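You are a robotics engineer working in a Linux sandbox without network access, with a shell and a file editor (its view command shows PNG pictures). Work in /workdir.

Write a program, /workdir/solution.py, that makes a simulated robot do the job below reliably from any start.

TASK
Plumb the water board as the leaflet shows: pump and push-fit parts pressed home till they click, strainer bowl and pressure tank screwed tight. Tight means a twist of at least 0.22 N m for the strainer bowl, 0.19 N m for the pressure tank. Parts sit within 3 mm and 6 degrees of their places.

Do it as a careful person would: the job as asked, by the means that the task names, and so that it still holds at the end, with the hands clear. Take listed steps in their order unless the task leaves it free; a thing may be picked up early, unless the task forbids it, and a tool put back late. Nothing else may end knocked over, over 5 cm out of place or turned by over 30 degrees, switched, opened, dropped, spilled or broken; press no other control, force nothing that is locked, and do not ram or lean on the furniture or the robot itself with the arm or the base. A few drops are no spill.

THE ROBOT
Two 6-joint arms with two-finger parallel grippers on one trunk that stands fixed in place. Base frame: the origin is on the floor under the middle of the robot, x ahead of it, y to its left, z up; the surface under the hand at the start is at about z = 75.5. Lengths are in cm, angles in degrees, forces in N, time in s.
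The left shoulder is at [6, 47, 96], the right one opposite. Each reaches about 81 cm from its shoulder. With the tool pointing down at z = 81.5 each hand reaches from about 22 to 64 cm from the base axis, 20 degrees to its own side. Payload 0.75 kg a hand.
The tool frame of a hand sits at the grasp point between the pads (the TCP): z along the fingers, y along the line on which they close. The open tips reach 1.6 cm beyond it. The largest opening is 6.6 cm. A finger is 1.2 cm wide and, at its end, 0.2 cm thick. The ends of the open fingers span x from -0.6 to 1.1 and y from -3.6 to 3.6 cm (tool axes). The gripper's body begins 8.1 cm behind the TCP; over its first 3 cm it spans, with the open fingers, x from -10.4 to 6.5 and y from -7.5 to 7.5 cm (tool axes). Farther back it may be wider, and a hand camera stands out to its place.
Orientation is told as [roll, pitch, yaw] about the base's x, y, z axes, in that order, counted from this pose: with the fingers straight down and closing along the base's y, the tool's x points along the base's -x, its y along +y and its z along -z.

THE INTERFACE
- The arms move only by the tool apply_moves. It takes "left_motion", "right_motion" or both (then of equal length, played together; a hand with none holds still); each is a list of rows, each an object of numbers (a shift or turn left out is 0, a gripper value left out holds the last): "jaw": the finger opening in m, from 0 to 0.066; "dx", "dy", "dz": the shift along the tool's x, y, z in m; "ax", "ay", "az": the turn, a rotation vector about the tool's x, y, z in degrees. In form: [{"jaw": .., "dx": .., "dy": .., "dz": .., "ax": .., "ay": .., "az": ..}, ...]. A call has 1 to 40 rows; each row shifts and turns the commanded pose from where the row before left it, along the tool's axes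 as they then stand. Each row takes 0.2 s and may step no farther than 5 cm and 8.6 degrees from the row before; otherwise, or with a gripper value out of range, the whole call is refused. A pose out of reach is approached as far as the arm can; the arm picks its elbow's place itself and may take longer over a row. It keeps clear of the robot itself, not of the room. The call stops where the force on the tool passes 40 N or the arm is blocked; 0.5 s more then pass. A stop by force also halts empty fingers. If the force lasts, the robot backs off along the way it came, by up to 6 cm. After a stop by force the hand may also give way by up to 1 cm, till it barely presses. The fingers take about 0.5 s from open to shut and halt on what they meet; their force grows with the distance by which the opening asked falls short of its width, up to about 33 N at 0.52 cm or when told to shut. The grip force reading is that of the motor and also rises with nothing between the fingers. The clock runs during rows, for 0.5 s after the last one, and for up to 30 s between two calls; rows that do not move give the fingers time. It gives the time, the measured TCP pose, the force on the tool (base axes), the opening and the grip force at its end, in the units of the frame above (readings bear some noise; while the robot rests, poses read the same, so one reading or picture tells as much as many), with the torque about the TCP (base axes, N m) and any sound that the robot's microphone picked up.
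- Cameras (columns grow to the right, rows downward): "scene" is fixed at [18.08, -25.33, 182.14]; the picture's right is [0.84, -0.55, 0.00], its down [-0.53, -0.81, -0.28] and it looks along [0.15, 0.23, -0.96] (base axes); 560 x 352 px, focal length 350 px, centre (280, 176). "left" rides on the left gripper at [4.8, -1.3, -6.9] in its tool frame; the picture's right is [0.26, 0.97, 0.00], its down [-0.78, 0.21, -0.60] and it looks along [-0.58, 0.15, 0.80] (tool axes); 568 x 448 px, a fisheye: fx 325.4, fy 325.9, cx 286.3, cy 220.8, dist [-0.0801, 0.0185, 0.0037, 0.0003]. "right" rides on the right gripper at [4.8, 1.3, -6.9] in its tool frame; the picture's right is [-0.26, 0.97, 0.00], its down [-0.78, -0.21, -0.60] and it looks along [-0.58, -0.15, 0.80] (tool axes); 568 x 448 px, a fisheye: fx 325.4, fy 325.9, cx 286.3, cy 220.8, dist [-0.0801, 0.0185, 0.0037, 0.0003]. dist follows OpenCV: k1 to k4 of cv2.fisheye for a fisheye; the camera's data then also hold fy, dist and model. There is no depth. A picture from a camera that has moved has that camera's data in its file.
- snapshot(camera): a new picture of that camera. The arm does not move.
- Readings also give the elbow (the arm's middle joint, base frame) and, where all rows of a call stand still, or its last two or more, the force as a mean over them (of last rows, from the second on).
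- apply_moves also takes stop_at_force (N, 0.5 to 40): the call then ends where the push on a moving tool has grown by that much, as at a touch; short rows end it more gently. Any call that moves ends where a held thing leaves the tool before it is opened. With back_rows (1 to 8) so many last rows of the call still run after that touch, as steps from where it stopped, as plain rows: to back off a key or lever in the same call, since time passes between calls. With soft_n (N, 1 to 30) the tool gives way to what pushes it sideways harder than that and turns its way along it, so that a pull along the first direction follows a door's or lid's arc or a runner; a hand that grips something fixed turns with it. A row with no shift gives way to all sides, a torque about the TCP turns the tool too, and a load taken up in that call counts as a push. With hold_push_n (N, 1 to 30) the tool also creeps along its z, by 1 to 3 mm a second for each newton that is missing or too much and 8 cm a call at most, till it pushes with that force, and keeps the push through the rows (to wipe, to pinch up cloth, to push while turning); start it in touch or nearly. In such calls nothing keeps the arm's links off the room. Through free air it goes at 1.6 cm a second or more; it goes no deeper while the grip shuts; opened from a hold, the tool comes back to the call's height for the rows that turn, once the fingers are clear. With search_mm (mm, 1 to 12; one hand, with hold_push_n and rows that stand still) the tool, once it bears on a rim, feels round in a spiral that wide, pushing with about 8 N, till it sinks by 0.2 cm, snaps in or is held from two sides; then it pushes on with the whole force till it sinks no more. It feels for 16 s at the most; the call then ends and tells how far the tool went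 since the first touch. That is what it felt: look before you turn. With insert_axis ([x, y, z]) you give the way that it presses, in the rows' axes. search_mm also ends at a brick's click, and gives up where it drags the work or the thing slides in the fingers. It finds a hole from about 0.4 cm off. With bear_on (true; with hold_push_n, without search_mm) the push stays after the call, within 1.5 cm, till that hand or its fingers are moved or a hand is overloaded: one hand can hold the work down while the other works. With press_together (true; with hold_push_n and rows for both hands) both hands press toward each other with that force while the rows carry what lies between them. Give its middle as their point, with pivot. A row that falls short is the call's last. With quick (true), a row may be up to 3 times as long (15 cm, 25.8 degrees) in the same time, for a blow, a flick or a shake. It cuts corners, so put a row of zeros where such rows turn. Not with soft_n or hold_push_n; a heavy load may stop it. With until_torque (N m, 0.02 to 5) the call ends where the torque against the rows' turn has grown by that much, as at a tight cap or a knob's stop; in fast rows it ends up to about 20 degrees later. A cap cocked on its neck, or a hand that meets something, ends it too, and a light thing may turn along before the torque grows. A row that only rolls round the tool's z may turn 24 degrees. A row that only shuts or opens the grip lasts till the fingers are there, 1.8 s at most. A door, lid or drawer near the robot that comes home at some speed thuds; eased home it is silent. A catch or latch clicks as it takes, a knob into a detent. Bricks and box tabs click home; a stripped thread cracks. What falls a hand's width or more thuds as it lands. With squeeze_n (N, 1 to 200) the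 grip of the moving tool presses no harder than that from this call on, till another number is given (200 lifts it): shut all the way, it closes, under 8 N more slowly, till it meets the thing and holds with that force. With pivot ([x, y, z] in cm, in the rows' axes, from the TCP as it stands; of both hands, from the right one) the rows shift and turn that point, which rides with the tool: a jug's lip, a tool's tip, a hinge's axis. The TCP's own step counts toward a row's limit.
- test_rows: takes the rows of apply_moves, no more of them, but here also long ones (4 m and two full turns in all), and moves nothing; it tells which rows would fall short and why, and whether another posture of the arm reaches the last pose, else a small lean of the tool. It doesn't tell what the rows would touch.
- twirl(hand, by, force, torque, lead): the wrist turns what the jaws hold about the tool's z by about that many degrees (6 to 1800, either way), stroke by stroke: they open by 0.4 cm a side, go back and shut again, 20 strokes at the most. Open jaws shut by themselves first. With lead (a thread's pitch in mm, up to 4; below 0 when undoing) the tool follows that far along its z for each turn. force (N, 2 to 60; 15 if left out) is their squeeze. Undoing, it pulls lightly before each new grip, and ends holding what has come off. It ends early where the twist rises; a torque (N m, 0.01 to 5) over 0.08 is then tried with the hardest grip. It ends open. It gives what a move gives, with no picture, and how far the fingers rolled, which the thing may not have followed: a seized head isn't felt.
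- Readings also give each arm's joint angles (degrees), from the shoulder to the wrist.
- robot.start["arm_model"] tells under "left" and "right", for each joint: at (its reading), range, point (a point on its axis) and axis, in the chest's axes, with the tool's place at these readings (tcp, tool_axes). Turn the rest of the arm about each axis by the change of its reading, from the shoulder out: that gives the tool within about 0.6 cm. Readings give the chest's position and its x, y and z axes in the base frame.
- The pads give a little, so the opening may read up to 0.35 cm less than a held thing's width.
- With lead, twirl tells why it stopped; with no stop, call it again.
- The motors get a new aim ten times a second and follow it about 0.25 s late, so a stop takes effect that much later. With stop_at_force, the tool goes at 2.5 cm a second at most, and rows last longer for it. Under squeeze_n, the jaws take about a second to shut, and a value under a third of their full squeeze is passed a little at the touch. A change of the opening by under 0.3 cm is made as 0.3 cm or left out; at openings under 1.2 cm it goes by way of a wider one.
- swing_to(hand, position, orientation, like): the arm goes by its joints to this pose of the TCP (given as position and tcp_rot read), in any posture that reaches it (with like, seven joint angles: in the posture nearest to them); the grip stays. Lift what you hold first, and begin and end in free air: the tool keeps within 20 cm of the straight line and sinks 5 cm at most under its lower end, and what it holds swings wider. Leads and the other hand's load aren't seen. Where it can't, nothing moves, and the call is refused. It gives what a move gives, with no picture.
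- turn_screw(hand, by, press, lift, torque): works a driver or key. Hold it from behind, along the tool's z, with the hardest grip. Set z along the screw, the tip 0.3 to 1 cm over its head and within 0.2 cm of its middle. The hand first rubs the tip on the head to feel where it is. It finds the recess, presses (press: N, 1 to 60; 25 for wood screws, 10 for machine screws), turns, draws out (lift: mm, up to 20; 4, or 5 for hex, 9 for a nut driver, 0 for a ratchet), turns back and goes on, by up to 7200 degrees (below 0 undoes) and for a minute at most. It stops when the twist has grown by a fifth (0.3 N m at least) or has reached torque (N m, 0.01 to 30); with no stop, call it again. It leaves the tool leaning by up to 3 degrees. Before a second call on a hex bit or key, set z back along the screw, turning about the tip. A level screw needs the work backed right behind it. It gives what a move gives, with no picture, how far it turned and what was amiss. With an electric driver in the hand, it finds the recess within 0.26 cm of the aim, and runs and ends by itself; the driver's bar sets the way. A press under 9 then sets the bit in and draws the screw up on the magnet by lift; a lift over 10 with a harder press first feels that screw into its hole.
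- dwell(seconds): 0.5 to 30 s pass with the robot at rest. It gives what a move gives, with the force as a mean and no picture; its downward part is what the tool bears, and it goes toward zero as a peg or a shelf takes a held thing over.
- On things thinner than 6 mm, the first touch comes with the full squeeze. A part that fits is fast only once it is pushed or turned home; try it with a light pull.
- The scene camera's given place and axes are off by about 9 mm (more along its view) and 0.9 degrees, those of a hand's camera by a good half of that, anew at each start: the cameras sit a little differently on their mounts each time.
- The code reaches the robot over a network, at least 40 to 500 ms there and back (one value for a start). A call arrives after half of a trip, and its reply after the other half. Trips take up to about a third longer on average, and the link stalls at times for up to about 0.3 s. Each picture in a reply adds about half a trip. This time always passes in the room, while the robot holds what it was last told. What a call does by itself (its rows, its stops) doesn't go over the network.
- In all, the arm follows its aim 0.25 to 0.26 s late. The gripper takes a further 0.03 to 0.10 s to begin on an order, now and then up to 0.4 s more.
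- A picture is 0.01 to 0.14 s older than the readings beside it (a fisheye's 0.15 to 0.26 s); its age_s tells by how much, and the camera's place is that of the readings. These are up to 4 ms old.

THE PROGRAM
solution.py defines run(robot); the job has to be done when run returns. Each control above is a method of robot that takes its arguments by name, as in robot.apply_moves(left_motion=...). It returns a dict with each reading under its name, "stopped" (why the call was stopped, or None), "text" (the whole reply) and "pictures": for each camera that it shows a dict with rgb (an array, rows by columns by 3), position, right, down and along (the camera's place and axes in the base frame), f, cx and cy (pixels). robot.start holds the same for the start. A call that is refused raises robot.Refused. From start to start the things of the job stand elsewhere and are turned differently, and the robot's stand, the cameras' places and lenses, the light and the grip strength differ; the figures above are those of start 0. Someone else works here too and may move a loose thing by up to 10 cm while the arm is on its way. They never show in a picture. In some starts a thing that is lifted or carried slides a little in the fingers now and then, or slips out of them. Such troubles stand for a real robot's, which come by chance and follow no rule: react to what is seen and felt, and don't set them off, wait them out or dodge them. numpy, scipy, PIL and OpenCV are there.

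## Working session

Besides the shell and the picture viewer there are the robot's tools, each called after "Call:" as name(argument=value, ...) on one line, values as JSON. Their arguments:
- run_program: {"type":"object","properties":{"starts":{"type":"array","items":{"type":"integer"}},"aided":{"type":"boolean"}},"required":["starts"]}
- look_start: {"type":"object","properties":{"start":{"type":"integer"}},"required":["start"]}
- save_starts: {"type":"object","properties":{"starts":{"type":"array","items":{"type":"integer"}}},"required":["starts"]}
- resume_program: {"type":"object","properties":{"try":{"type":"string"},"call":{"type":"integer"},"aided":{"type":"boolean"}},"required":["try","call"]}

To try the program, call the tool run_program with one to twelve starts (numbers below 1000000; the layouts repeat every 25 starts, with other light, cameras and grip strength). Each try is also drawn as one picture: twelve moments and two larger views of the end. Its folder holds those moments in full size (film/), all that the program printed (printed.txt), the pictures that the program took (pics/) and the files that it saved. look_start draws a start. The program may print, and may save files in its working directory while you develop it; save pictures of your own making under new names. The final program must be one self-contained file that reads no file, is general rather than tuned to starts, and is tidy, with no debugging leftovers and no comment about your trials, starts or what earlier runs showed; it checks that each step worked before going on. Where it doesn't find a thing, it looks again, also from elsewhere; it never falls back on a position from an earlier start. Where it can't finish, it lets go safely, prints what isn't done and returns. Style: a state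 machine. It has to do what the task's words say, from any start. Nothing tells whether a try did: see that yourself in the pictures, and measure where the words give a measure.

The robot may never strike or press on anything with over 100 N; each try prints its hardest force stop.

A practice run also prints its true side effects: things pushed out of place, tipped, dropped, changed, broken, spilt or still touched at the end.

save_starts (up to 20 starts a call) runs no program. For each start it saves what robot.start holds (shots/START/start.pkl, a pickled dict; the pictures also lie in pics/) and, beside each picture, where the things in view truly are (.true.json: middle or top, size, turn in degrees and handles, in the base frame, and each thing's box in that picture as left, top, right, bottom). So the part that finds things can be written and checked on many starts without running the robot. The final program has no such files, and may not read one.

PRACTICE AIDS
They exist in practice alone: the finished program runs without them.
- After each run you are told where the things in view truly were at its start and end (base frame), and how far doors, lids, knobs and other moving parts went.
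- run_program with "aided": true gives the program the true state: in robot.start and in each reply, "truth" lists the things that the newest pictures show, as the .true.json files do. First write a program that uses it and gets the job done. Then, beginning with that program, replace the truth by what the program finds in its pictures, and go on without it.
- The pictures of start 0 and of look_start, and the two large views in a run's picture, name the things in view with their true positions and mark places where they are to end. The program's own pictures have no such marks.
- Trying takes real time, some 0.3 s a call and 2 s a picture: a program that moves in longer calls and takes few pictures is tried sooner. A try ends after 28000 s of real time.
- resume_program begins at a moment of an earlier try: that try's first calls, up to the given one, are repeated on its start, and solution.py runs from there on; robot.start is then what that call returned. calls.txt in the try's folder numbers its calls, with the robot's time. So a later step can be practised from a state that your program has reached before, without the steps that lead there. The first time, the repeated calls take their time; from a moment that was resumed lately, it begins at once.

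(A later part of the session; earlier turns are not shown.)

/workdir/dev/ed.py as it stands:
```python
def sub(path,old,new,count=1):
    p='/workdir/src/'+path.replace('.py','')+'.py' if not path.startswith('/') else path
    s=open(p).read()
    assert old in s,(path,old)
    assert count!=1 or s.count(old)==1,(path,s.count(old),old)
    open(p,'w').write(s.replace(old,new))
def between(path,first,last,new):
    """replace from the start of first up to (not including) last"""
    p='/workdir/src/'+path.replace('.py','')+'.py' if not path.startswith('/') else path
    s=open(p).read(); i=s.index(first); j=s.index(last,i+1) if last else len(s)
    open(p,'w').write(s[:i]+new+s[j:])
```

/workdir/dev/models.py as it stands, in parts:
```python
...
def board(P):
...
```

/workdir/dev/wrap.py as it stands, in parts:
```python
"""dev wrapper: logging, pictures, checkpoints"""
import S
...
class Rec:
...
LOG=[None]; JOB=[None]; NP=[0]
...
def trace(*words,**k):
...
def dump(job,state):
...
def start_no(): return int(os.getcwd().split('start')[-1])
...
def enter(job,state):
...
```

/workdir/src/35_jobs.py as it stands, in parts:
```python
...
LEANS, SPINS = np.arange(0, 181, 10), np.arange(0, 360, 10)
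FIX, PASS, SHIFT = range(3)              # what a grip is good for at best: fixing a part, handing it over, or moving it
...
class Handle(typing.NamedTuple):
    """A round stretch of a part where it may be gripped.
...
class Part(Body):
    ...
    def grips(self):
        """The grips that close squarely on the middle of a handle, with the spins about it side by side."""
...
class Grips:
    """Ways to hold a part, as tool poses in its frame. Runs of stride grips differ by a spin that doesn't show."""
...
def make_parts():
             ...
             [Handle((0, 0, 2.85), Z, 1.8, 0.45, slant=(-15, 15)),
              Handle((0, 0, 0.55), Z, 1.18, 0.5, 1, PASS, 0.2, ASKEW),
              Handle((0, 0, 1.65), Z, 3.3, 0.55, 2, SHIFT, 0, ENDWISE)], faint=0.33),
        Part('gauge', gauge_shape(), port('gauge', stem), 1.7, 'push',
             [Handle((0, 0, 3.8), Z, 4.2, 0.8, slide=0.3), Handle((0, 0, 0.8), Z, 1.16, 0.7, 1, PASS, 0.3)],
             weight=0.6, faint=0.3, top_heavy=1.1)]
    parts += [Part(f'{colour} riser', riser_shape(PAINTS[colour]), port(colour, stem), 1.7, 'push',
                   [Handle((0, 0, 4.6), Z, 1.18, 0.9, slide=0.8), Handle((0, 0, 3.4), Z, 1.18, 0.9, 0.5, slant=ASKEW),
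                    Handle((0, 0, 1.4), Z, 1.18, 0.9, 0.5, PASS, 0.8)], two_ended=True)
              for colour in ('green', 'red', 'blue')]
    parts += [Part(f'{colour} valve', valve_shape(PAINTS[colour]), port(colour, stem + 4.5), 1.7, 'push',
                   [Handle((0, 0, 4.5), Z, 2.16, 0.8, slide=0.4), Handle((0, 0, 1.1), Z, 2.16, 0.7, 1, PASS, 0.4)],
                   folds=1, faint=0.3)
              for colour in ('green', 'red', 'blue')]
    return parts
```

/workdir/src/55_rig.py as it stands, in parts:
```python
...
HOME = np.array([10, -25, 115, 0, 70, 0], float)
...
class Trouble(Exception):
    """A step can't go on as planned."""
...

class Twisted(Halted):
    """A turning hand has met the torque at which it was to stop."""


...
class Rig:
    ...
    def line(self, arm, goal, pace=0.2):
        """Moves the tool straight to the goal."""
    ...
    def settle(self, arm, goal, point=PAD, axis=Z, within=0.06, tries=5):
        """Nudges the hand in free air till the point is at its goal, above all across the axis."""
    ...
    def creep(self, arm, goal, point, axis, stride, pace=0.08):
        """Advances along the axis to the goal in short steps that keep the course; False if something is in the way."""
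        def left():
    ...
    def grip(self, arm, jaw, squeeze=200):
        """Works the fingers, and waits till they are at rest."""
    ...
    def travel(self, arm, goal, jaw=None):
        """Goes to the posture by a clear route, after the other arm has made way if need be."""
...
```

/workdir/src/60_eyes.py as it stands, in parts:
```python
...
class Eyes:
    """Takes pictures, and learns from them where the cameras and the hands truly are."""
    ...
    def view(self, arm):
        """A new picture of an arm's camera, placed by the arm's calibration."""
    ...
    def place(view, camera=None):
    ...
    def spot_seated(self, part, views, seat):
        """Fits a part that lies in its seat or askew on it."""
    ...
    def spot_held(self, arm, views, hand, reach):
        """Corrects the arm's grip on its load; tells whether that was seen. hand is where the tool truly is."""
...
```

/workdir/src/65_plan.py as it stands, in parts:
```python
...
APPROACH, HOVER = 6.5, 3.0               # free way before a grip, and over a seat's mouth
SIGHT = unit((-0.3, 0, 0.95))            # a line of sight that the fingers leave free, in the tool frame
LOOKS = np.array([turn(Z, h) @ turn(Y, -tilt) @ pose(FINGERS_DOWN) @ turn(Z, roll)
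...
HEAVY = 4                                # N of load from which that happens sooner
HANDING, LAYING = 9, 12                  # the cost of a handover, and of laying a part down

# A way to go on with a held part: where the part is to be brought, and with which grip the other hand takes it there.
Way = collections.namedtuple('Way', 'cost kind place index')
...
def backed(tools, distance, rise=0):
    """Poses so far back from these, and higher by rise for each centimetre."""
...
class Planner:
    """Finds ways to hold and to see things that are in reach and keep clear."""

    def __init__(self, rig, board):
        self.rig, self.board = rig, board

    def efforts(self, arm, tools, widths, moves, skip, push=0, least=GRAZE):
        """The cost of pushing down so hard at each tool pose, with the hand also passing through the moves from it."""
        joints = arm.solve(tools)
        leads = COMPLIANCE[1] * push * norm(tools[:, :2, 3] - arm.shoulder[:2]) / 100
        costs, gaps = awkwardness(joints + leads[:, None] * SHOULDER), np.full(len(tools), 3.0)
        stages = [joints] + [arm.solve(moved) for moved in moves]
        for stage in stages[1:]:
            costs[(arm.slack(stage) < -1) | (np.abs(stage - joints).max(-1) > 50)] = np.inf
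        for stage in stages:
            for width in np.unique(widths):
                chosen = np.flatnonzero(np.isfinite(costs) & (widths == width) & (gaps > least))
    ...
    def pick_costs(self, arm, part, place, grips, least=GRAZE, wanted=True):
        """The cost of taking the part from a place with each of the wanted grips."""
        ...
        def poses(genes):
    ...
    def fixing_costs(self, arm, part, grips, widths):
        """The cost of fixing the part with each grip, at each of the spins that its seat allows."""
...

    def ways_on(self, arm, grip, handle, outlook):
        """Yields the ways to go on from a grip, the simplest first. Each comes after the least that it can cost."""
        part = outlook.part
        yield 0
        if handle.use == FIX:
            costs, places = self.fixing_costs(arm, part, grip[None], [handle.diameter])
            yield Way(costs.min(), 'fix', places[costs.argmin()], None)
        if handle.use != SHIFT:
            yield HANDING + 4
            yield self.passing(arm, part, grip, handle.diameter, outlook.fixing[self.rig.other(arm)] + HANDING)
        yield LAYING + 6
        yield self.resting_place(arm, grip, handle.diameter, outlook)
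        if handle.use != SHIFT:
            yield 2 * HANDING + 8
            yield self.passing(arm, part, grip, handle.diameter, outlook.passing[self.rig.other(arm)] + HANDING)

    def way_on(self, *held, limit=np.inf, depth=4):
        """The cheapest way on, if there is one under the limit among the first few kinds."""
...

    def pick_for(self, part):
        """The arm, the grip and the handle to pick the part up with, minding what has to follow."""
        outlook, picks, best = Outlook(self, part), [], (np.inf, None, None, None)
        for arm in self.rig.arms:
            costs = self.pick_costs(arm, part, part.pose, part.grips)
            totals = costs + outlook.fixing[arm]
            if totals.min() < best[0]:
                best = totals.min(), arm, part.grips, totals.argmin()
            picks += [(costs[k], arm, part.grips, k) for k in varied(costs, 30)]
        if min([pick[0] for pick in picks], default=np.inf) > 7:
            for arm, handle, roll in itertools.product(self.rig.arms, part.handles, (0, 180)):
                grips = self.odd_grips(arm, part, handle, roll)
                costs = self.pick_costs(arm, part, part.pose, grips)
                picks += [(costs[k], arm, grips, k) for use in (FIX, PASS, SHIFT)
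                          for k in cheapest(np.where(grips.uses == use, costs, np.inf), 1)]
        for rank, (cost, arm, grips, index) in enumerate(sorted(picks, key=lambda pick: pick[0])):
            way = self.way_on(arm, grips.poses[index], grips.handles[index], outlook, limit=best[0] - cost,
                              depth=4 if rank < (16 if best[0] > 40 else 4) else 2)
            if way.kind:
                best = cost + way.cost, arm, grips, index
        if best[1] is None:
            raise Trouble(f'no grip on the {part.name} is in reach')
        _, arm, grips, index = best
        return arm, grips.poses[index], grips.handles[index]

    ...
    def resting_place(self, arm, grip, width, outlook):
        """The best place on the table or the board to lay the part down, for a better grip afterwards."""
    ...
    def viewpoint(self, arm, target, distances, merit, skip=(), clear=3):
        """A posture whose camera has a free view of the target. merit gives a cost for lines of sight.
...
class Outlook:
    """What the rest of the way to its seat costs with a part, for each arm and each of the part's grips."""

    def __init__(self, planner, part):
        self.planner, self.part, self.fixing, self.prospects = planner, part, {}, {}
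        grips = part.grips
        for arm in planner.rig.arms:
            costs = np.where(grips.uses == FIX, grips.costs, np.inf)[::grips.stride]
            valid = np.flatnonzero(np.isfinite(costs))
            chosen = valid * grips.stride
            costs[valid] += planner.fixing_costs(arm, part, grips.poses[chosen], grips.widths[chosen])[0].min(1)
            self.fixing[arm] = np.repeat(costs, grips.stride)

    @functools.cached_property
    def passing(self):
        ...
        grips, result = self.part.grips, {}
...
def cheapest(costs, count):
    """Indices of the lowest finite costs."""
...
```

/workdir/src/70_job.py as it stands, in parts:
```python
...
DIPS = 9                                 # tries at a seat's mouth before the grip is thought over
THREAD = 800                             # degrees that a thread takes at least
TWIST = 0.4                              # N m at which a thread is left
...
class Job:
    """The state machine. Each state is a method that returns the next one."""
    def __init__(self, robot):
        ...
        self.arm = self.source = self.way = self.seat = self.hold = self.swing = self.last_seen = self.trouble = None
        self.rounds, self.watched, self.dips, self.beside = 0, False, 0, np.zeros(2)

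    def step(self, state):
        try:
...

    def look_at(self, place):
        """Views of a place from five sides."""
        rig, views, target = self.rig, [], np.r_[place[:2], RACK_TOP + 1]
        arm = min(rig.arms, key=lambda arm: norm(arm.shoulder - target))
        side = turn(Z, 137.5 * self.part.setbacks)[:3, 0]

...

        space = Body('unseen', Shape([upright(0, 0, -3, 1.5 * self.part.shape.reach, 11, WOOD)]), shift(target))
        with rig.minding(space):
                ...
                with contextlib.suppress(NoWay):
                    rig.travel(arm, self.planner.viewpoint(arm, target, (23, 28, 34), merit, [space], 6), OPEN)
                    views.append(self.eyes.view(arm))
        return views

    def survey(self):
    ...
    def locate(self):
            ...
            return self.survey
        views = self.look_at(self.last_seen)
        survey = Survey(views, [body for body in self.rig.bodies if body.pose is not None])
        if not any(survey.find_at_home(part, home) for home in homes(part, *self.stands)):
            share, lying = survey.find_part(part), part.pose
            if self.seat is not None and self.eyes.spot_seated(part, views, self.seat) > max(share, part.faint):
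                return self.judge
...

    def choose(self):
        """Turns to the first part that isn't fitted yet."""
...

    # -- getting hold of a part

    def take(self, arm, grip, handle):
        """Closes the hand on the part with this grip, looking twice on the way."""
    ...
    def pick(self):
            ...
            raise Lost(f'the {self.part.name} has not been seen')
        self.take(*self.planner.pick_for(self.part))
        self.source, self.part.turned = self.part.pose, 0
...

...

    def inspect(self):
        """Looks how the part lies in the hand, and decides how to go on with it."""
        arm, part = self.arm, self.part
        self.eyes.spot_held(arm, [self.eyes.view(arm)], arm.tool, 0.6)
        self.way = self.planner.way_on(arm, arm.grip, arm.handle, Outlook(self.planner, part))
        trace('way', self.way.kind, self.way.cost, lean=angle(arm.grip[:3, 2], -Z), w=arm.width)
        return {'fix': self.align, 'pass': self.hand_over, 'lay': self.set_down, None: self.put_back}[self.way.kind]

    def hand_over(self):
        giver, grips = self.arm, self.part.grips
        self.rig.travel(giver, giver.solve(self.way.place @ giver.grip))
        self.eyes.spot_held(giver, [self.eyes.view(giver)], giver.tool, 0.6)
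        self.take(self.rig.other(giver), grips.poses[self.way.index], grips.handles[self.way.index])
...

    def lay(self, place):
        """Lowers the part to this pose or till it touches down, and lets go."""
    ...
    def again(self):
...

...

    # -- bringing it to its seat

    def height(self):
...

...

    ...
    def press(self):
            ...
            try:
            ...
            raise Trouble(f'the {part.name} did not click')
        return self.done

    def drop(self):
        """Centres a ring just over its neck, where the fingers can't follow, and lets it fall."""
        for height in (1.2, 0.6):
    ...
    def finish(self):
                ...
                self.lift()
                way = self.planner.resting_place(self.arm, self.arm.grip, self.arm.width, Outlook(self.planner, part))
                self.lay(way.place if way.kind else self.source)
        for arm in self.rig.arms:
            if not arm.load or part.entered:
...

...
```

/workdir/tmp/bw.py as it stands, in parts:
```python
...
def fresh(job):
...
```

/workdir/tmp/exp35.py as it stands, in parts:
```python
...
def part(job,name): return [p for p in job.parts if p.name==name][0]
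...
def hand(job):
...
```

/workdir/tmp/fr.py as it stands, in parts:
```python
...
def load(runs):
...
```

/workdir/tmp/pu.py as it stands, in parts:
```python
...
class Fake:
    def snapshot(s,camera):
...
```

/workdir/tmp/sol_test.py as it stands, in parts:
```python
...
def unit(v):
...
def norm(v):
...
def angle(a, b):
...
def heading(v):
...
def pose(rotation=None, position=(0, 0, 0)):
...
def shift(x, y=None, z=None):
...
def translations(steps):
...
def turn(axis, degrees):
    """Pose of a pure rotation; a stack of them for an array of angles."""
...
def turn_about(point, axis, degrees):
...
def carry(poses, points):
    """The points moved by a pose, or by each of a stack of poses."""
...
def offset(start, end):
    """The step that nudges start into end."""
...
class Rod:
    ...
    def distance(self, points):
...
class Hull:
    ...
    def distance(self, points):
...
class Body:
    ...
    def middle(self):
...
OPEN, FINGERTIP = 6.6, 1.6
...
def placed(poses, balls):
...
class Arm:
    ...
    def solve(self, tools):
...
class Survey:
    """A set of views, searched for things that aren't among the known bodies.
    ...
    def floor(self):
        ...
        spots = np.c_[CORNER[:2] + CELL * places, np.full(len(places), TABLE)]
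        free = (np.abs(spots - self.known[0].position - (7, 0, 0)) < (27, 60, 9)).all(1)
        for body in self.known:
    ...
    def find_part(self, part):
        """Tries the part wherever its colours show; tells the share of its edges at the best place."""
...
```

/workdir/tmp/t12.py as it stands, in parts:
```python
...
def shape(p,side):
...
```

```bash
cd /workdir && sed -n 1,5p src/62_find.py && python3 - <<'E'
import sys; sys.path.insert(0,'dev')
from ed import *
sub('55_rig','''class Twisted(Halted):''','''class NoGrip(Trouble):
    """Neither hand can take a part where it lies."""


class Twisted(Halted):''')
sub('65_plan',"raise Trouble(f'no grip on the {part.name} is in reach')","raise NoGrip(f'no grip on the {part.name} is in reach')")
sub('65_plan','''HANDING, LAYING = 9, 12                  # the cost of a handover, and of laying a part down
''','''HANDING, LAYING = 9, 12                  # the cost of a handover, and of laying a part down
EASY = 7                                 # the cost under which a pick is an easy one
''')
sub('65_plan',"default=np.inf) > 7:","default=np.inf) > EASY:")
sub('65_plan','''    """Finds ways to hold and to see things that are in reach and keep clear."""

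    def __init__(self, rig, board):
        self.rig, self.board = rig, board
''','''    """Finds ways to hold and to see things that are in reach and keep clear.

    While there is a stray, a part that neither hand can take, the part at hand serves to rake it nearer.
    """

    def __init__(self, rig, board):
        self.rig, self.board, self.stray = rig, board, None
''')
sub('65_plan','''    def ways_on(self, arm, grip, handle, outlook):''','''    def drifts(self):
        """The shifts by which the stray can slide to a handier place, the best first, with what each one gains."""
        rig, stray = self.rig, self.stray
        shifts = turn(Z, np.arange(0, 360, 15))[:, None, :3, 0] * np.arange(7)[:, None]
        marks = carry(stray.pose, stray.shape.marks) + 2 * Z
        gaps = rig.gaps(np.c_[marks, np.zeros(len(marks))] + np.pad(shifts, ((0, 0), (0, 0), (0, 1)))[:, :, None],
                        [body for body in rig.bodies if body is stray or body in (rig.left.load, rig.right.load)])
        far = np.min([norm((stray.middle + shifts - arm.shoulder)[..., :2]) for arm in rig.arms], 0)
        merits = 3 * np.minimum(gaps, 2) - np.maximum(far, 62)
        gains = (merits - merits[:, :1]) * np.cumprod(gaps > np.minimum(gaps[:, :1] - 0.2, 1.8), 1)
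        best = cheapest(np.where(gains.max(1) > 1, -gains.max(1), np.inf), 12)
        return [(shifts[k, gains[k].argmax()], gains[k].max()) for k in best]

    def sweeps(self, arm, rod):
        """Yields the poses of a rod at both ends of each stroke that would rake the stray nearer, with a cost."""
        stray, radius = self.stray, rod.handles[0].diameter / 2
        core = np.array([(0, 0, z, radius) for z in np.arange(radius, 2 * rod.shape.middle[2], 0.8)])
        foot = np.r_[stray.middle[:2], carry(stray.pose, stray.shape.marks)[:, 2].min() + 0.3]
        for (drift, gain), tilt in itertools.product(self.drifts(), (0, 15, 30)):
            leaning = turn(Z, heading(stray.middle - arm.shoulder)) @ turn(Y, -tilt)
            starts = translations(foot - np.outer(np.arange(0, 10, 0.25), unit(drift))) @ leaning
            clear = stray.distance(carry(starts, core[:, :3]).reshape(-1, 3), 2.0).reshape(len(starts), -1).min(1)
            start = starts[(clear > radius + BEHIND).argmax()]
            ends = translations(np.outer((0, 0.5, 1), drift + BEHIND * unit(drift))) @ start
            if self.rig.gaps(placed(shift(0, 0, 0.5) @ ends, core), [rod, stray]).min() > 0.5:
                yield ends[::2], 15 / gain + tilt / 20

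    def raking_costs(self, arm, rod, grips, widths):
        """The cost of raking with each grip on the rod, for each sweep and each spin of the rod."""
        spins, costs, places = turn(Z, np.arange(0, 360, 30)), [np.full((len(grips), 1), np.inf)], [None]
        widths = np.repeat(widths, len(spins))
        for ends, cost in self.sweeps(arm, rod):
            first, last = (ends[:, None, None] @ spins @ grips[:, None]).reshape(2, -1, 4, 4)
            total = cost + self.efforts(arm, first, widths, [shift(0, 0, HOVER) @ first], [rod], least=0.3)
            valid = np.isfinite(total)
            total[valid] += self.efforts(arm, last[valid], widths[valid], [], [rod, self.stray], least=0.3) / 2
            costs.append(total.reshape(len(grips), -1))
            places += list(ends @ spins[:, None])
        return np.hstack(costs), places

    def using_costs(self, *held):
        return (self.raking_costs if self.stray else self.fixing_costs)(*held)

    def is_handy(self, part):
        return any(self.pick_costs(arm, part, part.pose, part.grips).min() < EASY for arm in self.rig.arms)

    def ways_on(self, arm, grip, handle, outlook):''')
sub('65_plan','''costs, places = self.fixing_costs(arm, part, grip[None], [handle.diameter])''','''costs, places = self.using_costs(arm, part, grip[None], [handle.diameter])''')
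sub('65_plan','''planner.fixing_costs(arm, part, grips.poses[chosen]''','''planner.using_costs(arm, part, grips.poses[chosen]''')
sub('65_plan','''SIGHT = unit(''','''BEHIND = 0.9                             # how far behind a part a rake is set down
SIGHT = unit(''')
E
cat > tmp/rk.py <<'E'
import sys; sys.path.insert(0,'tmp')
from us import *
def scene(s,name,xy,yaw=0):
    job,views=pickle.load(open(f'tmp/sv/{s}.pkl','rb')); fresh(job); job.planner.stray=None
    for a in job.rig.arms: a.joints=HOME.copy(); a.tried=[]
    for p in job.parts:
        if p.name==name: break
        p.fitted=True; p.pose=job.board.pose@p.seat
    p.pose=shift(xy[0]-p.middle[0],xy[1]-p.middle[1],0)@turn_about(p.middle,Z,yaw)@p.pose
    job.part=p
    return job,p
def plan(job,p,verbose=True):
    pl=job.planner; t=time.process_time(); pl.stray=None
    try: a,g,h=pl.pick_for(p); return 'grip %.1f'%pl.pick_costs(a,p,p.pose,Grips(p,g[None],[h]))[0]
    except NoGrip: pass
    pl.stray=p; t=time.process_time()
    if verbose: print([(d.round(1).tolist(),round(g,1)) for d,g in pl.drifts()])
    for rod in [q for q in job.parts if 'riser' in q.name]:
        try: a,g,h=pl.pick_for(rod)
        except NoGrip: continue
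        o=Outlook(pl,rod); w=pl.way_on(a,g,h,o); out=f'RAKE {rod.name} {a.side} {w.kind} {w.cost:.1f} lean {angle(g[:3,2],-Z):.0f} z {h.middle[2]}'
        if w.kind=='fix':
            q=a.solve(w.place@g); out+=f' q {q[0].round()} start {w.place[0,:3,3].round(1)} by {(w.place[1]-w.place[0])[:3,3].round(1)} tilt {angle(w.place[0,:3,2],Z):.0f}'
        return out+f' {time.process_time()-t:.0f}s'
    return 'NONE'
if __name__=='__main__':
    for s,name,xy,yaw in ((14,'short link',(66.2,.9),0),(18,'stop',(79.2,20.6),48),(10,'screen',(80.5,35.3),0)):
        job,p=scene(s,name,xy,yaw); print(s,name,plan(job,p),flush=True)
E
time python3 tmp/rk.py
```

```text
# ---------------------------------------------------------------- finding things

CELL, CORNER, CELLS = 0.6, np.array([18.0, -78.0, TABLE + 0.2]), (120, 260, 16)


[([0.0, 6.0, 0.0], np.float64(3.5)), ([0.0, -6.0, 0.0], np.float64(2.5)), ([1.6, 5.8, 0.0], np.float64(2.1)), ([-0.8, 2.9, 0.0], np.float64(2.0)), ([-0.8, -2.9, 0.0], np.float64(1.3)), ([1.6, -5.8, 0.0], np.float64(1.1))]
14 short link RAKE green riser left fix 22.5 lean 20 z 4.6 q [ 27.  66.  45.  36.  36. -81.] start [67.8  6.9 74.3] by [-1.  -3.8  0. ] tilt 30 7s
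[([-5.8, 1.6, 0.0], np.float64(6.0)), ([-5.2, 3.0, 0.0], np.float64(5.9)), ([-6.0, 0.0, 0.0], np.float64(5.6)), ([-4.2, 4.2, 0.0], np.float64(5.4)), ([-5.8, -1.6, 0.0], np.float64(4.8)), ([-3.0, 5.2, 0.0], np.float64(4.5)), ([-5.2, -3.0, 0.0], np.float64(3.7)), ([-1.6, 5.8, 0.0], np.float64(3.3)), ([-4.2, -4.2, 0.0], np.float64(2.4)), ([0.0, 6.0, 0.0], np.float64(1.8))]
18 stop NONE
[([-5.8, 1.6, 0.0], np.float64(6.0)), ([-6.0, 0.0, 0.0], np.float64(5.9)), ([-5.2, 3.0, 0.0], np.float64(5.6)), ([-5.8, -1.6, 0.0], np.float64(5.4)), ([-4.2, 4.2, 0.0], np.float64(4.8)), ([-5.2, -3.0, 0.0], np.float64(4.6)), ([-3.0, 5.2, 0.0], np.float64(3.6)), ([-4.2, -4.2, 0.0], np.float64(3.4)), ([-1.6, 5.8, 0.0], np.float64(2.2)), ([-3.0, -5.2, 0.0], np.float64(1.9))]
10 screen RAKE green riser left fix 22.7 lean 20 z 4.6 q [   7.   70.   39.  -12.   23. -149.] start [82.  37.9 74.3] by [-3.4 -6.   0. ] tilt 30 3s
real	0m24.833s
user	0m23.427s
sys	0m0.975s
```

```bash
cd /workdir && python3 - <<'E'
import sys; sys.path.insert(0,'dev')
from ed import *
sub('35_jobs','''                    Handle((0, 0, 1.4), Z, 1.18, 0.9, 0.5, PASS, 0.8)], two_ended=True)''','''                    Handle((0, 0, 1.4), Z, 1.18, 0.9, 0.5, PASS, 0.8), Handle((0, 0, 5.7), Z, 1.18, 0.8, 6)],
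                   two_ended=True)''')
sub('65_plan','BEHIND = 0.9 ','BEHIND = 0.6 ')
sub('65_plan','(0, 15, 30)):','(10, 20, 28, 36, 45)):')
sub('65_plan','''starts = translations(foot - np.outer(np.arange(0, 10, 0.25), unit(drift))) @ leaning''','''starts = translations(foot + tilt / 100 * Z - np.outer(np.arange(0, 10, 0.2), unit(drift))) @ leaning''')
sub('65_plan','''[:, 2].min() + 0.3]''','''[:, 2].min() + 0.25]''')
sub('65_plan','yield ends[::2], 15 / gain + tilt / 20','yield ends[::2], 40 / gain + tilt / 10')
sub('65_plan','gains.max(1) > 1,','gains.max(1) > 0.8,')
E
python3 tmp/rk.py 2>&1 | grep -v "^\[(" 
cat > tmp/rs.py <<'E'
import sys; sys.path.insert(0,'tmp')
from rk import *
rng=np.random.default_rng(0); cases=[]; total=0
for s in range(25):
    s={23:123}.get(s,s)
    job,views=pickle.load(open(f'tmp/sv/{s}.pkl','rb')); fresh(job)
    for p in job.parts:
        if p.pose is None or p.name.split()[-1] in('riser','valve','ring','bowl'): continue
        marks=carry(p.pose,p.shape.marks)
        if marks[:,2].min()>74.6 or p.leans: continue
        n=0
        for _ in range(200):
            d=turn(Z,rng.uniform(0,360))[:3,0]*rng.uniform(4,10); yaw=rng.uniform(-50,50)
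            m=carry(shift(d)@turn_about(p.middle,Z,yaw),marks)
            if job.rig.gaps(np.c_[m+2*Z,np.zeros(len(m))],[p])<1.0 or m[:,0].min()<25: continue
            n+=1; total+=1
            cases.append((s,p.name,(p.middle+d)[:2],yaw,min(norm((p.middle+d-a.shoulder)[:2]) for a in job.rig.arms)))
            if n==20: break
far=np.array([c[4] for c in cases]); print(total,[(t,round((far>t).mean()*100,1)) for t in range(71,82)])
pickle.dump(cases,open('tmp/cases.pkl','wb'))
import collections; print(collections.Counter(c[1] for c in cases if c[4]>73.5))
E
python3 tmp/rs.py
```

```text
14 short link RAKE green riser left fix 27.7 lean 0 z 4.6 q [ 33.  57.  62.   8.  20. -75.] start [66.2  6.9 74.7] by [ 0.  -6.6  0. ] tilt 45 17s
18 stop RAKE green riser left lay 60.6 lean 10 z 5.7 37s
10 screen RAKE green riser left fix 27.9 lean 20 z 4.6 q [   5.   69.   45.   70.   19. -117.] start [82.  32.7 74.7] by [-3.3  5.7  0. ] tilt 45 10s
3025 [(71, np.float64(17.1)), (72, np.float64(14.1)), (73, np.float64(11.0)), (74, np.float64(8.2)), (75, np.float64(6.4)), (76, np.float64(5.0)), (77, np.float64(3.6)), (78, np.float64(2.2)), (79, np.float64(1.4)), (80, np.float64(0.7)), (81, np.float64(0.3))]
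Counter({'tank': 75, 'short link': 65, 'screen': 63, 'stop': 39, 'gauge': 37, 'long link': 11})
```

```bash
cd /workdir && python3 - <<'E'
import sys; sys.path.insert(0,'dev')
from ed import *
sub('65_plan','''    """Finds ways to hold and to see things that are in reach and keep clear.

    While there is a stray, a part that neither hand can take, the part at hand serves to rake it nearer.
    """

    def __init__(self, rig, board):
        self.rig, self.board, self.stray = rig, board, None
''','''    """Finds ways to hold and to see things that are in reach and keep clear."""

    def __init__(self, rig, board):
        self.rig, self.board = rig, board
''')
between('65_plan','    def drifts(self):','    def ways_on(self','''    def drifts(self, stray, rod):
        """The shifts by which a stray part can slide to a handier place, the best first, with what each one gains."""
        shifts = turn(Z, np.arange(0, 360, 15))[:, None, :3, 0] * np.arange(7)[:, None]
        marks = carry(stray.pose, stray.shape.marks) + 2 * Z + shifts[:, :, None]
        gaps = self.rig.gaps(np.insert(marks, 3, 0, -1), [stray, rod])
        far = np.min([norm((stray.middle + shifts - arm.shoulder)[..., :2]) for arm in self.rig.arms], 0)
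        merits = 3 * np.minimum(gaps, 2) - np.maximum(far, 62)
        gains = (merits - merits[:, :1]) * np.cumprod(gaps > np.minimum(gaps[:, :1] - 0.2, 1.8), 1)
        best = cheapest(np.where(gains.max(1) > 0.8, -gains.max(1), np.inf), 12)
        return [(shifts[k, gains[k].argmax()], gains[k].max()) for k in best]

    def sweeps(self, arm, stray, rod):
        """Yields the poses of a rod at both ends of each stroke that would rake the stray nearer, with a cost."""
        radius = rod.handles[0].diameter / 2
        core = np.array([(0, 0, z, radius) for z in np.arange(radius, 2 * rod.shape.middle[2], 0.8)])
        foot = np.r_[stray.middle[:2], carry(stray.pose, stray.shape.marks)[:, 2].min() + 0.25]
        for (drift, gain), tilt in itertools.product(self.drifts(stray, rod), (10, 20, 28, 36, 45)):
            leaning = turn(Z, heading(stray.middle - arm.shoulder)) @ turn(Y, -tilt)
            places = foot + radius * np.sin(np.radians(tilt)) * Z - np.outer(np.arange(0, 10, 0.2), unit(drift))
            starts = translations(places) @ leaning
            gaps = stray.distance(carry(starts, core[:, :3]).reshape(-1, 3), 2.0).reshape(len(starts), -1).min(1)
            start = starts[(gaps > radius + BEHIND).argmax()]
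            way = translations(np.outer((0, 0.5, 1), drift + BEHIND * unit(drift))) @ start
            if self.rig.gaps(placed(shift(0, 0, 0.5) @ way, core), [rod, stray]).min() > 0.5:
                yield way[::2], 40 / gain + tilt / 10

    def raking_costs(self, arm, rod, grips, widths, stray):
        """The cost of raking the stray with each grip on the rod, for the best few sweeps and each spin of the rod."""
        spins, costs, places = turn(Z, SPINS), [np.full((len(grips), 1), np.inf)], [None]
        widths = np.repeat(widths, len(spins))
        for ends, cost in self.sweeps(arm, stray, rod):
            first, last = (ends[:, None, None] @ spins @ grips[:, None]).reshape(2, -1, 4, 4)
            total = cost + self.efforts(arm, first, widths, [shift(0, 0, HOVER) @ first], [rod], least=0.3)
            valid = np.isfinite(total)
            total[valid] += self.efforts(arm, last[valid], widths[valid], [], [rod, stray], least=0.3) / 2
            if np.isfinite(total).any():
                costs.append(total.reshape(len(grips), -1))
                places += list(ends @ spins[:, None])
            if len(costs) > 12:
                break
        return np.hstack(costs), places

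    def is_handy(self, part):
        return any(self.pick_costs(arm, part, part.pose, part.grips).min() < EASY for arm in self.rig.arms)

''')
sub('65_plan','''costs, places = self.using_costs(arm, part, grip[None], [handle.diameter])''','''costs, places = outlook.using_costs(arm, part, grip[None], [handle.diameter])''')
sub('65_plan','''planner.using_costs(arm, part, grips.poses[chosen]''','''self.using_costs(arm, part, grips.poses[chosen]''')
sub('65_plan','''    """What the rest of the way to its seat costs with a part, for each arm and each of the part's grips."""

    def __init__(self, planner, part):
        self.planner, self.part, self.fixing, self.prospects = planner, part, {}, {}
''','''    """What the rest of the way to its seat costs with a part, for each arm and each of the part's grips.

    Given a stray, a part that neither hand can take, the way leads instead to raking that one nearer.
    """

    def __init__(self, planner, part, stray=None):
        self.planner, self.part, self.fixing, self.prospects = planner, part, {}, {}
        self.using_costs = functools.partial(planner.raking_costs, stray=stray) if stray else planner.fixing_costs
''')
sub('65_plan','''    def pick_for(self, part):''','''    def pick_for(self, part, stray=None):''')
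sub('65_plan','''outlook, picks, best = Outlook(self, part), []''','''outlook, picks, best = Outlook(self, part, stray), []''')

sub('70_job','''THREAD = 800 ''','''SWEEPS = 6                               # strokes with a rake before it is laid down again
THREAD = 800 ''')
sub('70_job','''        self.rounds, self.watched, self.dips, self.beside = 0, False, 0, np.zeros(2)
''','''        self.rounds, self.watched, self.dips, self.beside = 0, False, 0, np.zeros(2)
        self.stray, self.sweeps = None, 0
''')
sub('70_job','''    def look_at(self, place):
        """Views of a place from five sides."""''','''    def look_at(self, part, place):
        """Views from five sides of a place where the part may be."""''')
sub('70_job','''137.5 * self.part.setbacks)[:3, 0]''','''137.5 * part.setbacks)[:3, 0]''')
sub('70_job','''1.5 * self.part.shape.reach, 11''','''1.5 * part.shape.reach, 11''')
sub('70_job','''                    rig.travel(arm, self.planner.viewpoint(arm, target, (23, 28, 34), merit, [space], 6), OPEN)
                    views.append(self.eyes.view(arm))
        return views
''','''                    posture = self.planner.viewpoint(arm, target, (23, 28, 34), merit, [space], 6)
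                    rig.travel(arm, posture, None if arm.load else OPEN)
                    views.append(self.eyes.view(arm))
                    if arm.load:
                        views[-1].hand.append(copy.copy(arm.load))
        return Survey(views, [body for body in rig.bodies if body.pose is not None])
''')
sub('70_job','''"""Views from five sides of a place where the part may be."""''','''"""A survey, from five sides, of a place where the part may be."""''')
sub('70_job','''        views = self.look_at(self.last_seen)
        survey = Survey(views, [body for body in self.rig.bodies if body.pose is not None])
''','''        survey = self.look_at(part, self.last_seen)
''')
sub('70_job','''            if self.seat is not None and self.eyes.spot_seated(part, views, self.seat) > max(share, part.faint):''','''            if self.seat is not None and self.eyes.spot_seated(part, survey.views, self.seat) > max(share, part.faint):''')
between('70_job','    def choose(self):','    # -- getting hold','''    def turn_to(self, part, stray=None):
        """Goes on with this part. Given a stray, the part only serves to rake that one nearer."""
        self.stray, self.sweeps = stray, 0
        if part is not self.part:
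            self.part, self.seat, self.last_seen = part, None, None
            for arm in self.rig.arms:
                arm.tried = []

    def choose(self):
        """Turns to the first part that isn't fitted yet."""
        waiting = [part for part in self.parts if not part.fitted]
        if not waiting:
            return self.finish
        self.turn_to(waiting[0])
        return self.regrip if self.part.entered else self.pick

''')
sub('70_job','self.take(*self.planner.pick_for(self.part))','self.take(*self.planner.pick_for(self.part, self.stray))')
between('70_job','    def inspect(self):','    def hand_over','''    def inspect(self):
        """Looks how the part lies in the hand, and decides how to go on with it."""
        arm, part, stray = self.arm, self.part, self.stray
        self.eyes.spot_held(arm, [self.eyes.view(arm)], arm.tool, 0.6)
        if stray and (stray.pose is None or self.sweeps >= SWEEPS or self.planner.is_handy(stray)):
            return self.put_away
        self.way = self.planner.way_on(arm, arm.grip, arm.handle, Outlook(self.planner, part, stray))
        trace('way', self.way.kind, self.way.cost, lean=angle(arm.grip[:3, 2], -Z), w=arm.width)
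        use, give_up = (self.rake, self.put_away) if stray else (self.align, self.put_back)
        return {'fix': use, 'pass': self.hand_over, 'lay': self.set_down, None: give_up}[self.way.kind]

''')
sub('70_job','''    # -- bringing it to its seat
''','''    def put_away(self):
        """Lays down a part that isn't to be fitted now."""
        way = self.planner.resting_place(self.arm, self.arm.grip, self.arm.width, Outlook(self.planner, self.part))
        self.lay(way.place if way.kind else self.source)
        return self.choose

    # -- raking a part that is out of reach

    def fetch_rake(self):
        """Turns to a riser, to rake the part nearer with it; every other time it only looks at the part again."""
        stray = self.stray or self.part
        rods = [rod for rod in self.parts if 'riser' in rod.name and not rod.fitted and rod is not stray]
        if self.stray or not rods or stray.setbacks % 2:
            self.turn_to(stray)
            return self.locate
        self.turn_to(min(rods, key=lambda rod: rod.setbacks), stray)
        return self.pick

    def rake(self):
        """Sets the rod's end down behind the stray, draws it nearer, and looks where it has got to."""
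        arm, rig, stray = self.arm, self.rig, self.stray
        (start, end), stroke = self.way.place @ arm.grip, offset(*self.way.place)[3:]
        self.sweeps += 1
        trace('rake', at=stray.middle, foot=self.way.place[0, :3, 3], by=stroke, tilt=angle(self.way.place[0, :3, 2], Z), q=arm.solve(start))
        rig.travel(arm, arm.solve(shift(0, 0, HOVER) @ start))
        rig.settle(arm, shift(0, 0, HOVER) @ start, self.foot, within=0.15, tries=3)
        rig.creep(arm, start, self.foot, -Z, 0.9)
        rig.creep(arm, end, self.foot, unit(stroke), 0.9)
        rig.line(arm, shift(HOVER * Z - 0.3 * unit(stroke)) @ arm.tool, 0.1)
        rig.line(arm, backed(arm.tool, APPROACH))
        place, stray.pose = stray.middle + stroke / 2, None
        if self.look_at(stray, place).find_part(stray) < stray.faint + 0.1:
            stray.pose = None
        trace('raked', at=None if stray.pose is None else stray.middle)
        return self.inspect

    # -- bringing it to its seat
''')
sub('70_job','''            return self.done
        part.entered &=''','''            return self.done
        if isinstance(self.trouble, NoGrip):
            return self.fetch_rake
        part.entered &=''')
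sub('70_job','''                way = self.planner.resting_place(self.arm, self.arm.grip, self.arm.width, Outlook(self.planner, part))
                self.lay(way.place if way.kind else self.source)
        for arm''','''                self.put_away()
        for arm''')
sub('62_find','self.known[0].position - (7, 0, 0)) < (27, 60, 9)','self.known[0].position - (9, 0, 0)) < (29, 60, 9)')
E
cat > tmp/rk.py <<'E'
import sys; sys.path.insert(0,'tmp')
from us import *
def scene(s,name,xy,yaw=0):
    job,views=pickle.load(open(f'tmp/sv/{s}.pkl','rb')); fresh(job)
    for a in job.rig.arms: a.joints=HOME.copy(); a.tried=[]
    for p in job.parts:
        if p.name==name: break
        p.fitted=True; p.pose=job.board.pose@p.seat
    p.pose=shift(xy[0]-p.middle[0],xy[1]-p.middle[1],0)@turn_about(p.middle,Z,yaw)@p.pose
    job.part=p
    return job,p
def plan(job,p):
    pl=job.planner
    try: a,g,h=pl.pick_for(p); return 'grip %.1f'%pl.pick_costs(a,p,p.pose,Grips(p,g[None],[h]))[0]
    except NoGrip: pass
    t=time.process_time()
    for rod in [q for q in job.parts if 'riser' in q.name][:1]:
        try: a,g,h=pl.pick_for(rod,p)
        except NoGrip: continue
        o=Outlook(pl,rod,p); w=pl.way_on(a,g,h,o); out=f'RAKE {a.side} {w.kind} {w.cost:.1f} lean {angle(g[:3,2],-Z):.0f} z {h.middle[2]}'
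        if w.kind=='fix':
            q=a.solve(w.place@g); out+=f' q {q[0].round()} start {w.place[0,:3,3].round(1)} by {(w.place[1]-w.place[0])[:3,3].round(1)} tilt {angle(w.place[0,:3,2],Z):.0f}'
        return out+f' {time.process_time()-t:.0f}s'
    return f'NONE {time.process_time()-t:.0f}s'
if __name__=='__main__':
    for s,name,xy,yaw in ((14,'short link',(66.2,.9),0),(18,'stop',(79.2,20.6),48),(10,'screen',(80.5,35.3),0)):
        job,p=scene(s,name,xy,yaw); print(s,name,plan(job,p),flush=True)
E
cat > tmp/rc.py <<'E'
import sys; sys.path.insert(0,'tmp')
from rk import *
cases=[c for c in pickle.load(open('tmp/cases.pkl','rb')) if c[4]>72.5]
idx=np.random.default_rng(1).permutation(len(cases))[:int(sys.argv[1])]
for k in idx:
    s,name,xy,yaw,far=cases[k]; job,p=scene(s,name,xy,yaw); print(k,s,name,xy.round(1),round(far,1),plan(job,p),flush=True)
E
(python3 tmp/rc.py 60 > tmp/rc.txt 2>&1 &) ; time python3 tmp/rk.py
```

```text
14 short link RAKE left fix 27.8 lean 0 z 4.6 q [ 33.  57.  62.   8.  20. -75.] start [66.2  6.9 74.7] by [ 0.  -6.6  0. ] tilt 45 22s
18 stop RAKE left fix 35.5 lean 10 z 5.7 q [ 20.  70.  39. -19.  20.  42.] start [81.  22.4 74.7] by [-4.7 -4.7  0. ] tilt 45 41s
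10 screen RAKE left fix 28.0 lean 20 z 4.6 q [   5.   69.   45.   70.   19. -117.] start [82.  32.7 74.7] by [-3.3  5.7  0. ] tilt 45 12s
real	1m24.525s
user	1m18.949s
sys	0m3.482s
```

```bash
cd /workdir && cat > dev/exp.py <<'E'
from wrap import *
import wrap as W, traceback
FIRST={614:'short link',618:'stop',410:'screen'}
class J(Job):
    def choose(self):
        first=FIRST[start_no()]
        waiting=[p for p in self.parts if not p.fitted and (p.name==first or p.name=='green riser')]
        if not waiting: return self.finish
        self.turn_to(waiting[0]); return self.regrip if self.part.entered else self.pick
    def step(self,state):
        try: return Job.step(self,state)
        except Exception as e:
            trace('CRASH',traceback.format_exc()[-900:].replace('\n',' | ')); return None
S.print=lambda *a:None
S.PATIENCE=6
def run(robot):
    st=dict(robot.start); st.update(robot.dwell(seconds=0.5))
    st['pictures']={c:robot.snapshot(camera=c)['pictures'][c] for c in('left','right','scene')}
    LOG[0]=open('log.txt','w'); rec=Rec(robot); rec.start=rec.last=st; job=JOB[0]=J(rec)
    orient=Eyes.orient
    def o(eyes,views):
        orient(eyes,views)
        for p in job.parts:
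            if p.name==FIRST[start_no()]: break
            p.fitted,p.pose=True,job.board.pose@p.seat
    Eyes.orient=o
    state=job.survey
    while state:
        W.enter(job,state); state=job.step(state)
E
cat > solution.py <<'E'
import sys; sys.path.insert(0,'/workdir/dev')
from exp import run
E
for r in 054_start614:205,216 054_start618:468,479 052_start410:118,129; do sed -n "${r#*:}p" runs/${r%:*}/calls.txt | tr '\n' ';'; echo; done; cat tmp/rc.txt
```

```text
205 364.4 s apply_moves;206 379.5 s apply_moves;207 380.4 s swing_to;208 380.5 s snapshot;209 383.6 s apply_moves;210 383.7 s snapshot;211 387.1 s apply_moves;212 389.8 s apply_moves;213 389.9 s snapshot;214 394.7 s apply_moves;215 394.8 s snapshot;216 397.3 s apply_moves;
468 1026.1 s apply_moves;469 1027.4 s apply_moves;470 1029.8 s apply_moves;471 1031.0 s swing_to;472 1035.2 s apply_moves;473 1038.4 s apply_moves;474 1038.9 s snapshot;475 1041.5 s apply_moves;476 1041.9 s snapshot;477 1047.1 s apply_moves;478 1047.6 s snapshot;479 1050.6 s apply_moves;
118 201.0 s snapshot;119 201.4 s snapshot;120 205.8 s apply_moves;121 206.0 s snapshot;122 209.4 s apply_moves;123 213.9 s apply_moves;124 216.7 s apply_moves;125 216.9 s snapshot;126 221.8 s apply_moves;127 222.1 s snapshot;128 225.6 s apply_moves;129 225.8 s snapshot;
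10 1 gauge [82.4 25.4] 79.5 NONE 5s
226 17 screen [76.9 11.6] 79.2 NONE 5s
90 7 tank [ 80.5 -21.7] 78.7 grip 17.3
186 14 tank [ 77.4 -31.2] 73.2 grip 10.6
9 1 gauge [81.7 23.3] 79.3 RAKE left fix 35.7 lean 10 z 5.7 q [ 22.  68.  42. -29.  17.  62.] start [80.4 21.1 74.7] by [0.8 1.4 0. ] tilt 45 57s
308 20 short link [ 70.8 -12.5] 73.5 grip 14.4
```

Call:
resume_program(try="052_start410", call=145, aided=true)

```text
start 410: the program ran to its end; ended at 585 s after 175 calls; force stops 0; side effects: none; picture: runs/055_start410/film.png
truly, at the start (base frame, cm): sealing ring middle [43.5, 41.2, 77.2], turned -92.0 degrees; strainer screen middle [76.9, 31.7, 76.0], turned 59.0 degrees; water pump middle [34.8, -31.5, 77.2], turned -77.0 degrees; strainer bowl middle [36.6, 44.9, 78.6], turned -92.0 degrees; long link pipe middle [37.7, -12.8, 76.6], turned 130.0 degrees; short link pipe middle [65.5, -32.2, 76.8], turned -38.0 degrees; pressure tank middle [64.0, -14.5, 77.2], turned -43.0 degrees; pressure gauge middle [65.8, 26.8, 76.4], turned -23.0 degrees; blanking stop middle [31.7, 27.8, 74.9], turned -18.0 degrees; riser pipe middle [51.3, 35.3, 77.5], turned -92.0 degrees; riser pipe middle [51.6, 45.7, 77.5], turned -92.0 degrees; riser pipe middle [51.5, 40.5, 77.5], turned -92.0 degrees; blue-handled stop valve middle [58.8, 40.3, 79.0], turned -92.0 degrees; red-handled stop valve middle [58.7, 35.1, 79.0], turned -92.0 degrees; green-handled stop valve middle [59.0, 45.5, 79.0], turned -92.0 degrees; parts board middle [48.0, 40.6, 75.9], turned -92.0 degrees
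truly, at the end (base frame, cm):
```

Call:
resume_program(try="054_start614", call=234, aided=true)

```text
start 614: the program ran to its end; ended at 1187 s after 386 calls; force stops 6, the hardest at 40 N; side effects: none; picture: runs/056_start614/film.png
truly, at the start (base frame, cm): sealing ring middle [41.9, 36.3, 77.2], turned -88.0 degrees; strainer screen middle [31.5, 17.8, 76.0], turned -6.0 degrees; water pump middle [35.2, -34.1, 77.2], turned 146.0 degrees; strainer bowl middle [34.7, 39.5, 78.6], turned -88.0 degrees; long link pipe middle [52.9, -30.8, 77.0], turned -83.0 degrees; short link pipe middle [68.1, 10.4, 75.0], turned 171.0 degrees; pressure tank middle [72.4, -32.9, 76.8], turned -7.0 degrees; pressure gauge middle [31.6, 26.0, 76.4], turned -55.0 degrees; blanking stop middle [71.5, 31.5, 74.9], turned -119.0 degrees; riser pipe middle [50.1, 30.9, 77.5], turned -88.0 degrees; riser pipe middle [49.7, 41.2, 77.5], turned -88.0 degrees; riser pipe middle [49.9, 36.1, 77.5], turned -88.0 degrees; blue-handled stop valve middle [57.2, 36.3, 79.0], turned -88.0 degrees; red-handled stop valve middle [57.4, 31.1, 79.0], turned -88.0 degrees; green-handled stop valve middle [57.0, 41.5, 79.0], turned -88.0 degrees; parts board middle [46.4, 35.9, 75.9], turned -88.0 degrees
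truly, at the end (base frame, cm): sealing ring middle [41.0, 21.0, 78.0], turned -140.0 degrees; strainer screen middle [41.0, 21.0, 80.2], turned 8.0 degrees; water pump middle [43.5, 1.7, 78.7], turned -90.0 degrees; strainer bowl middle [41.0, 21.0, 80.6], turned -161.0 degrees; long link pipe middle [52.9, -30.8, 77.0], turned -83.0 degrees; short link pipe middle [51.8, 6.0, 80.5], turned -90.0 degrees; pressure tank middle [72.4, -32.9, 76.8], turned -7.0 degrees; pressure gauge middle [31.6, 26.0, 76.4], turned -55.0 degrees; blanking stop middle [71.5, 31.5, 74.9], turned -119.0 degrees; riser pipe middle [50.1, 30.9, 77.5], turned -88.0 degrees; riser pipe middle [37.0, -1.1, 78.6], turned -178.0 degrees; riser pipe middle [55.5, 11.6, 81.0], turned -122.0 degrees; blue-handled stop valve middle [57.2, 36.3, 79.0], turned -88.0 degrees; red-handled stop valve middle [57.4, 31.1, 79.0], turned -88.0 degrees; green-handled stop valve middle [57.0, 41.5, 79.0], turned -88.0 degrees; parts board middle [46.4, 35.9, 75.9], turned -88.0 degrees
```

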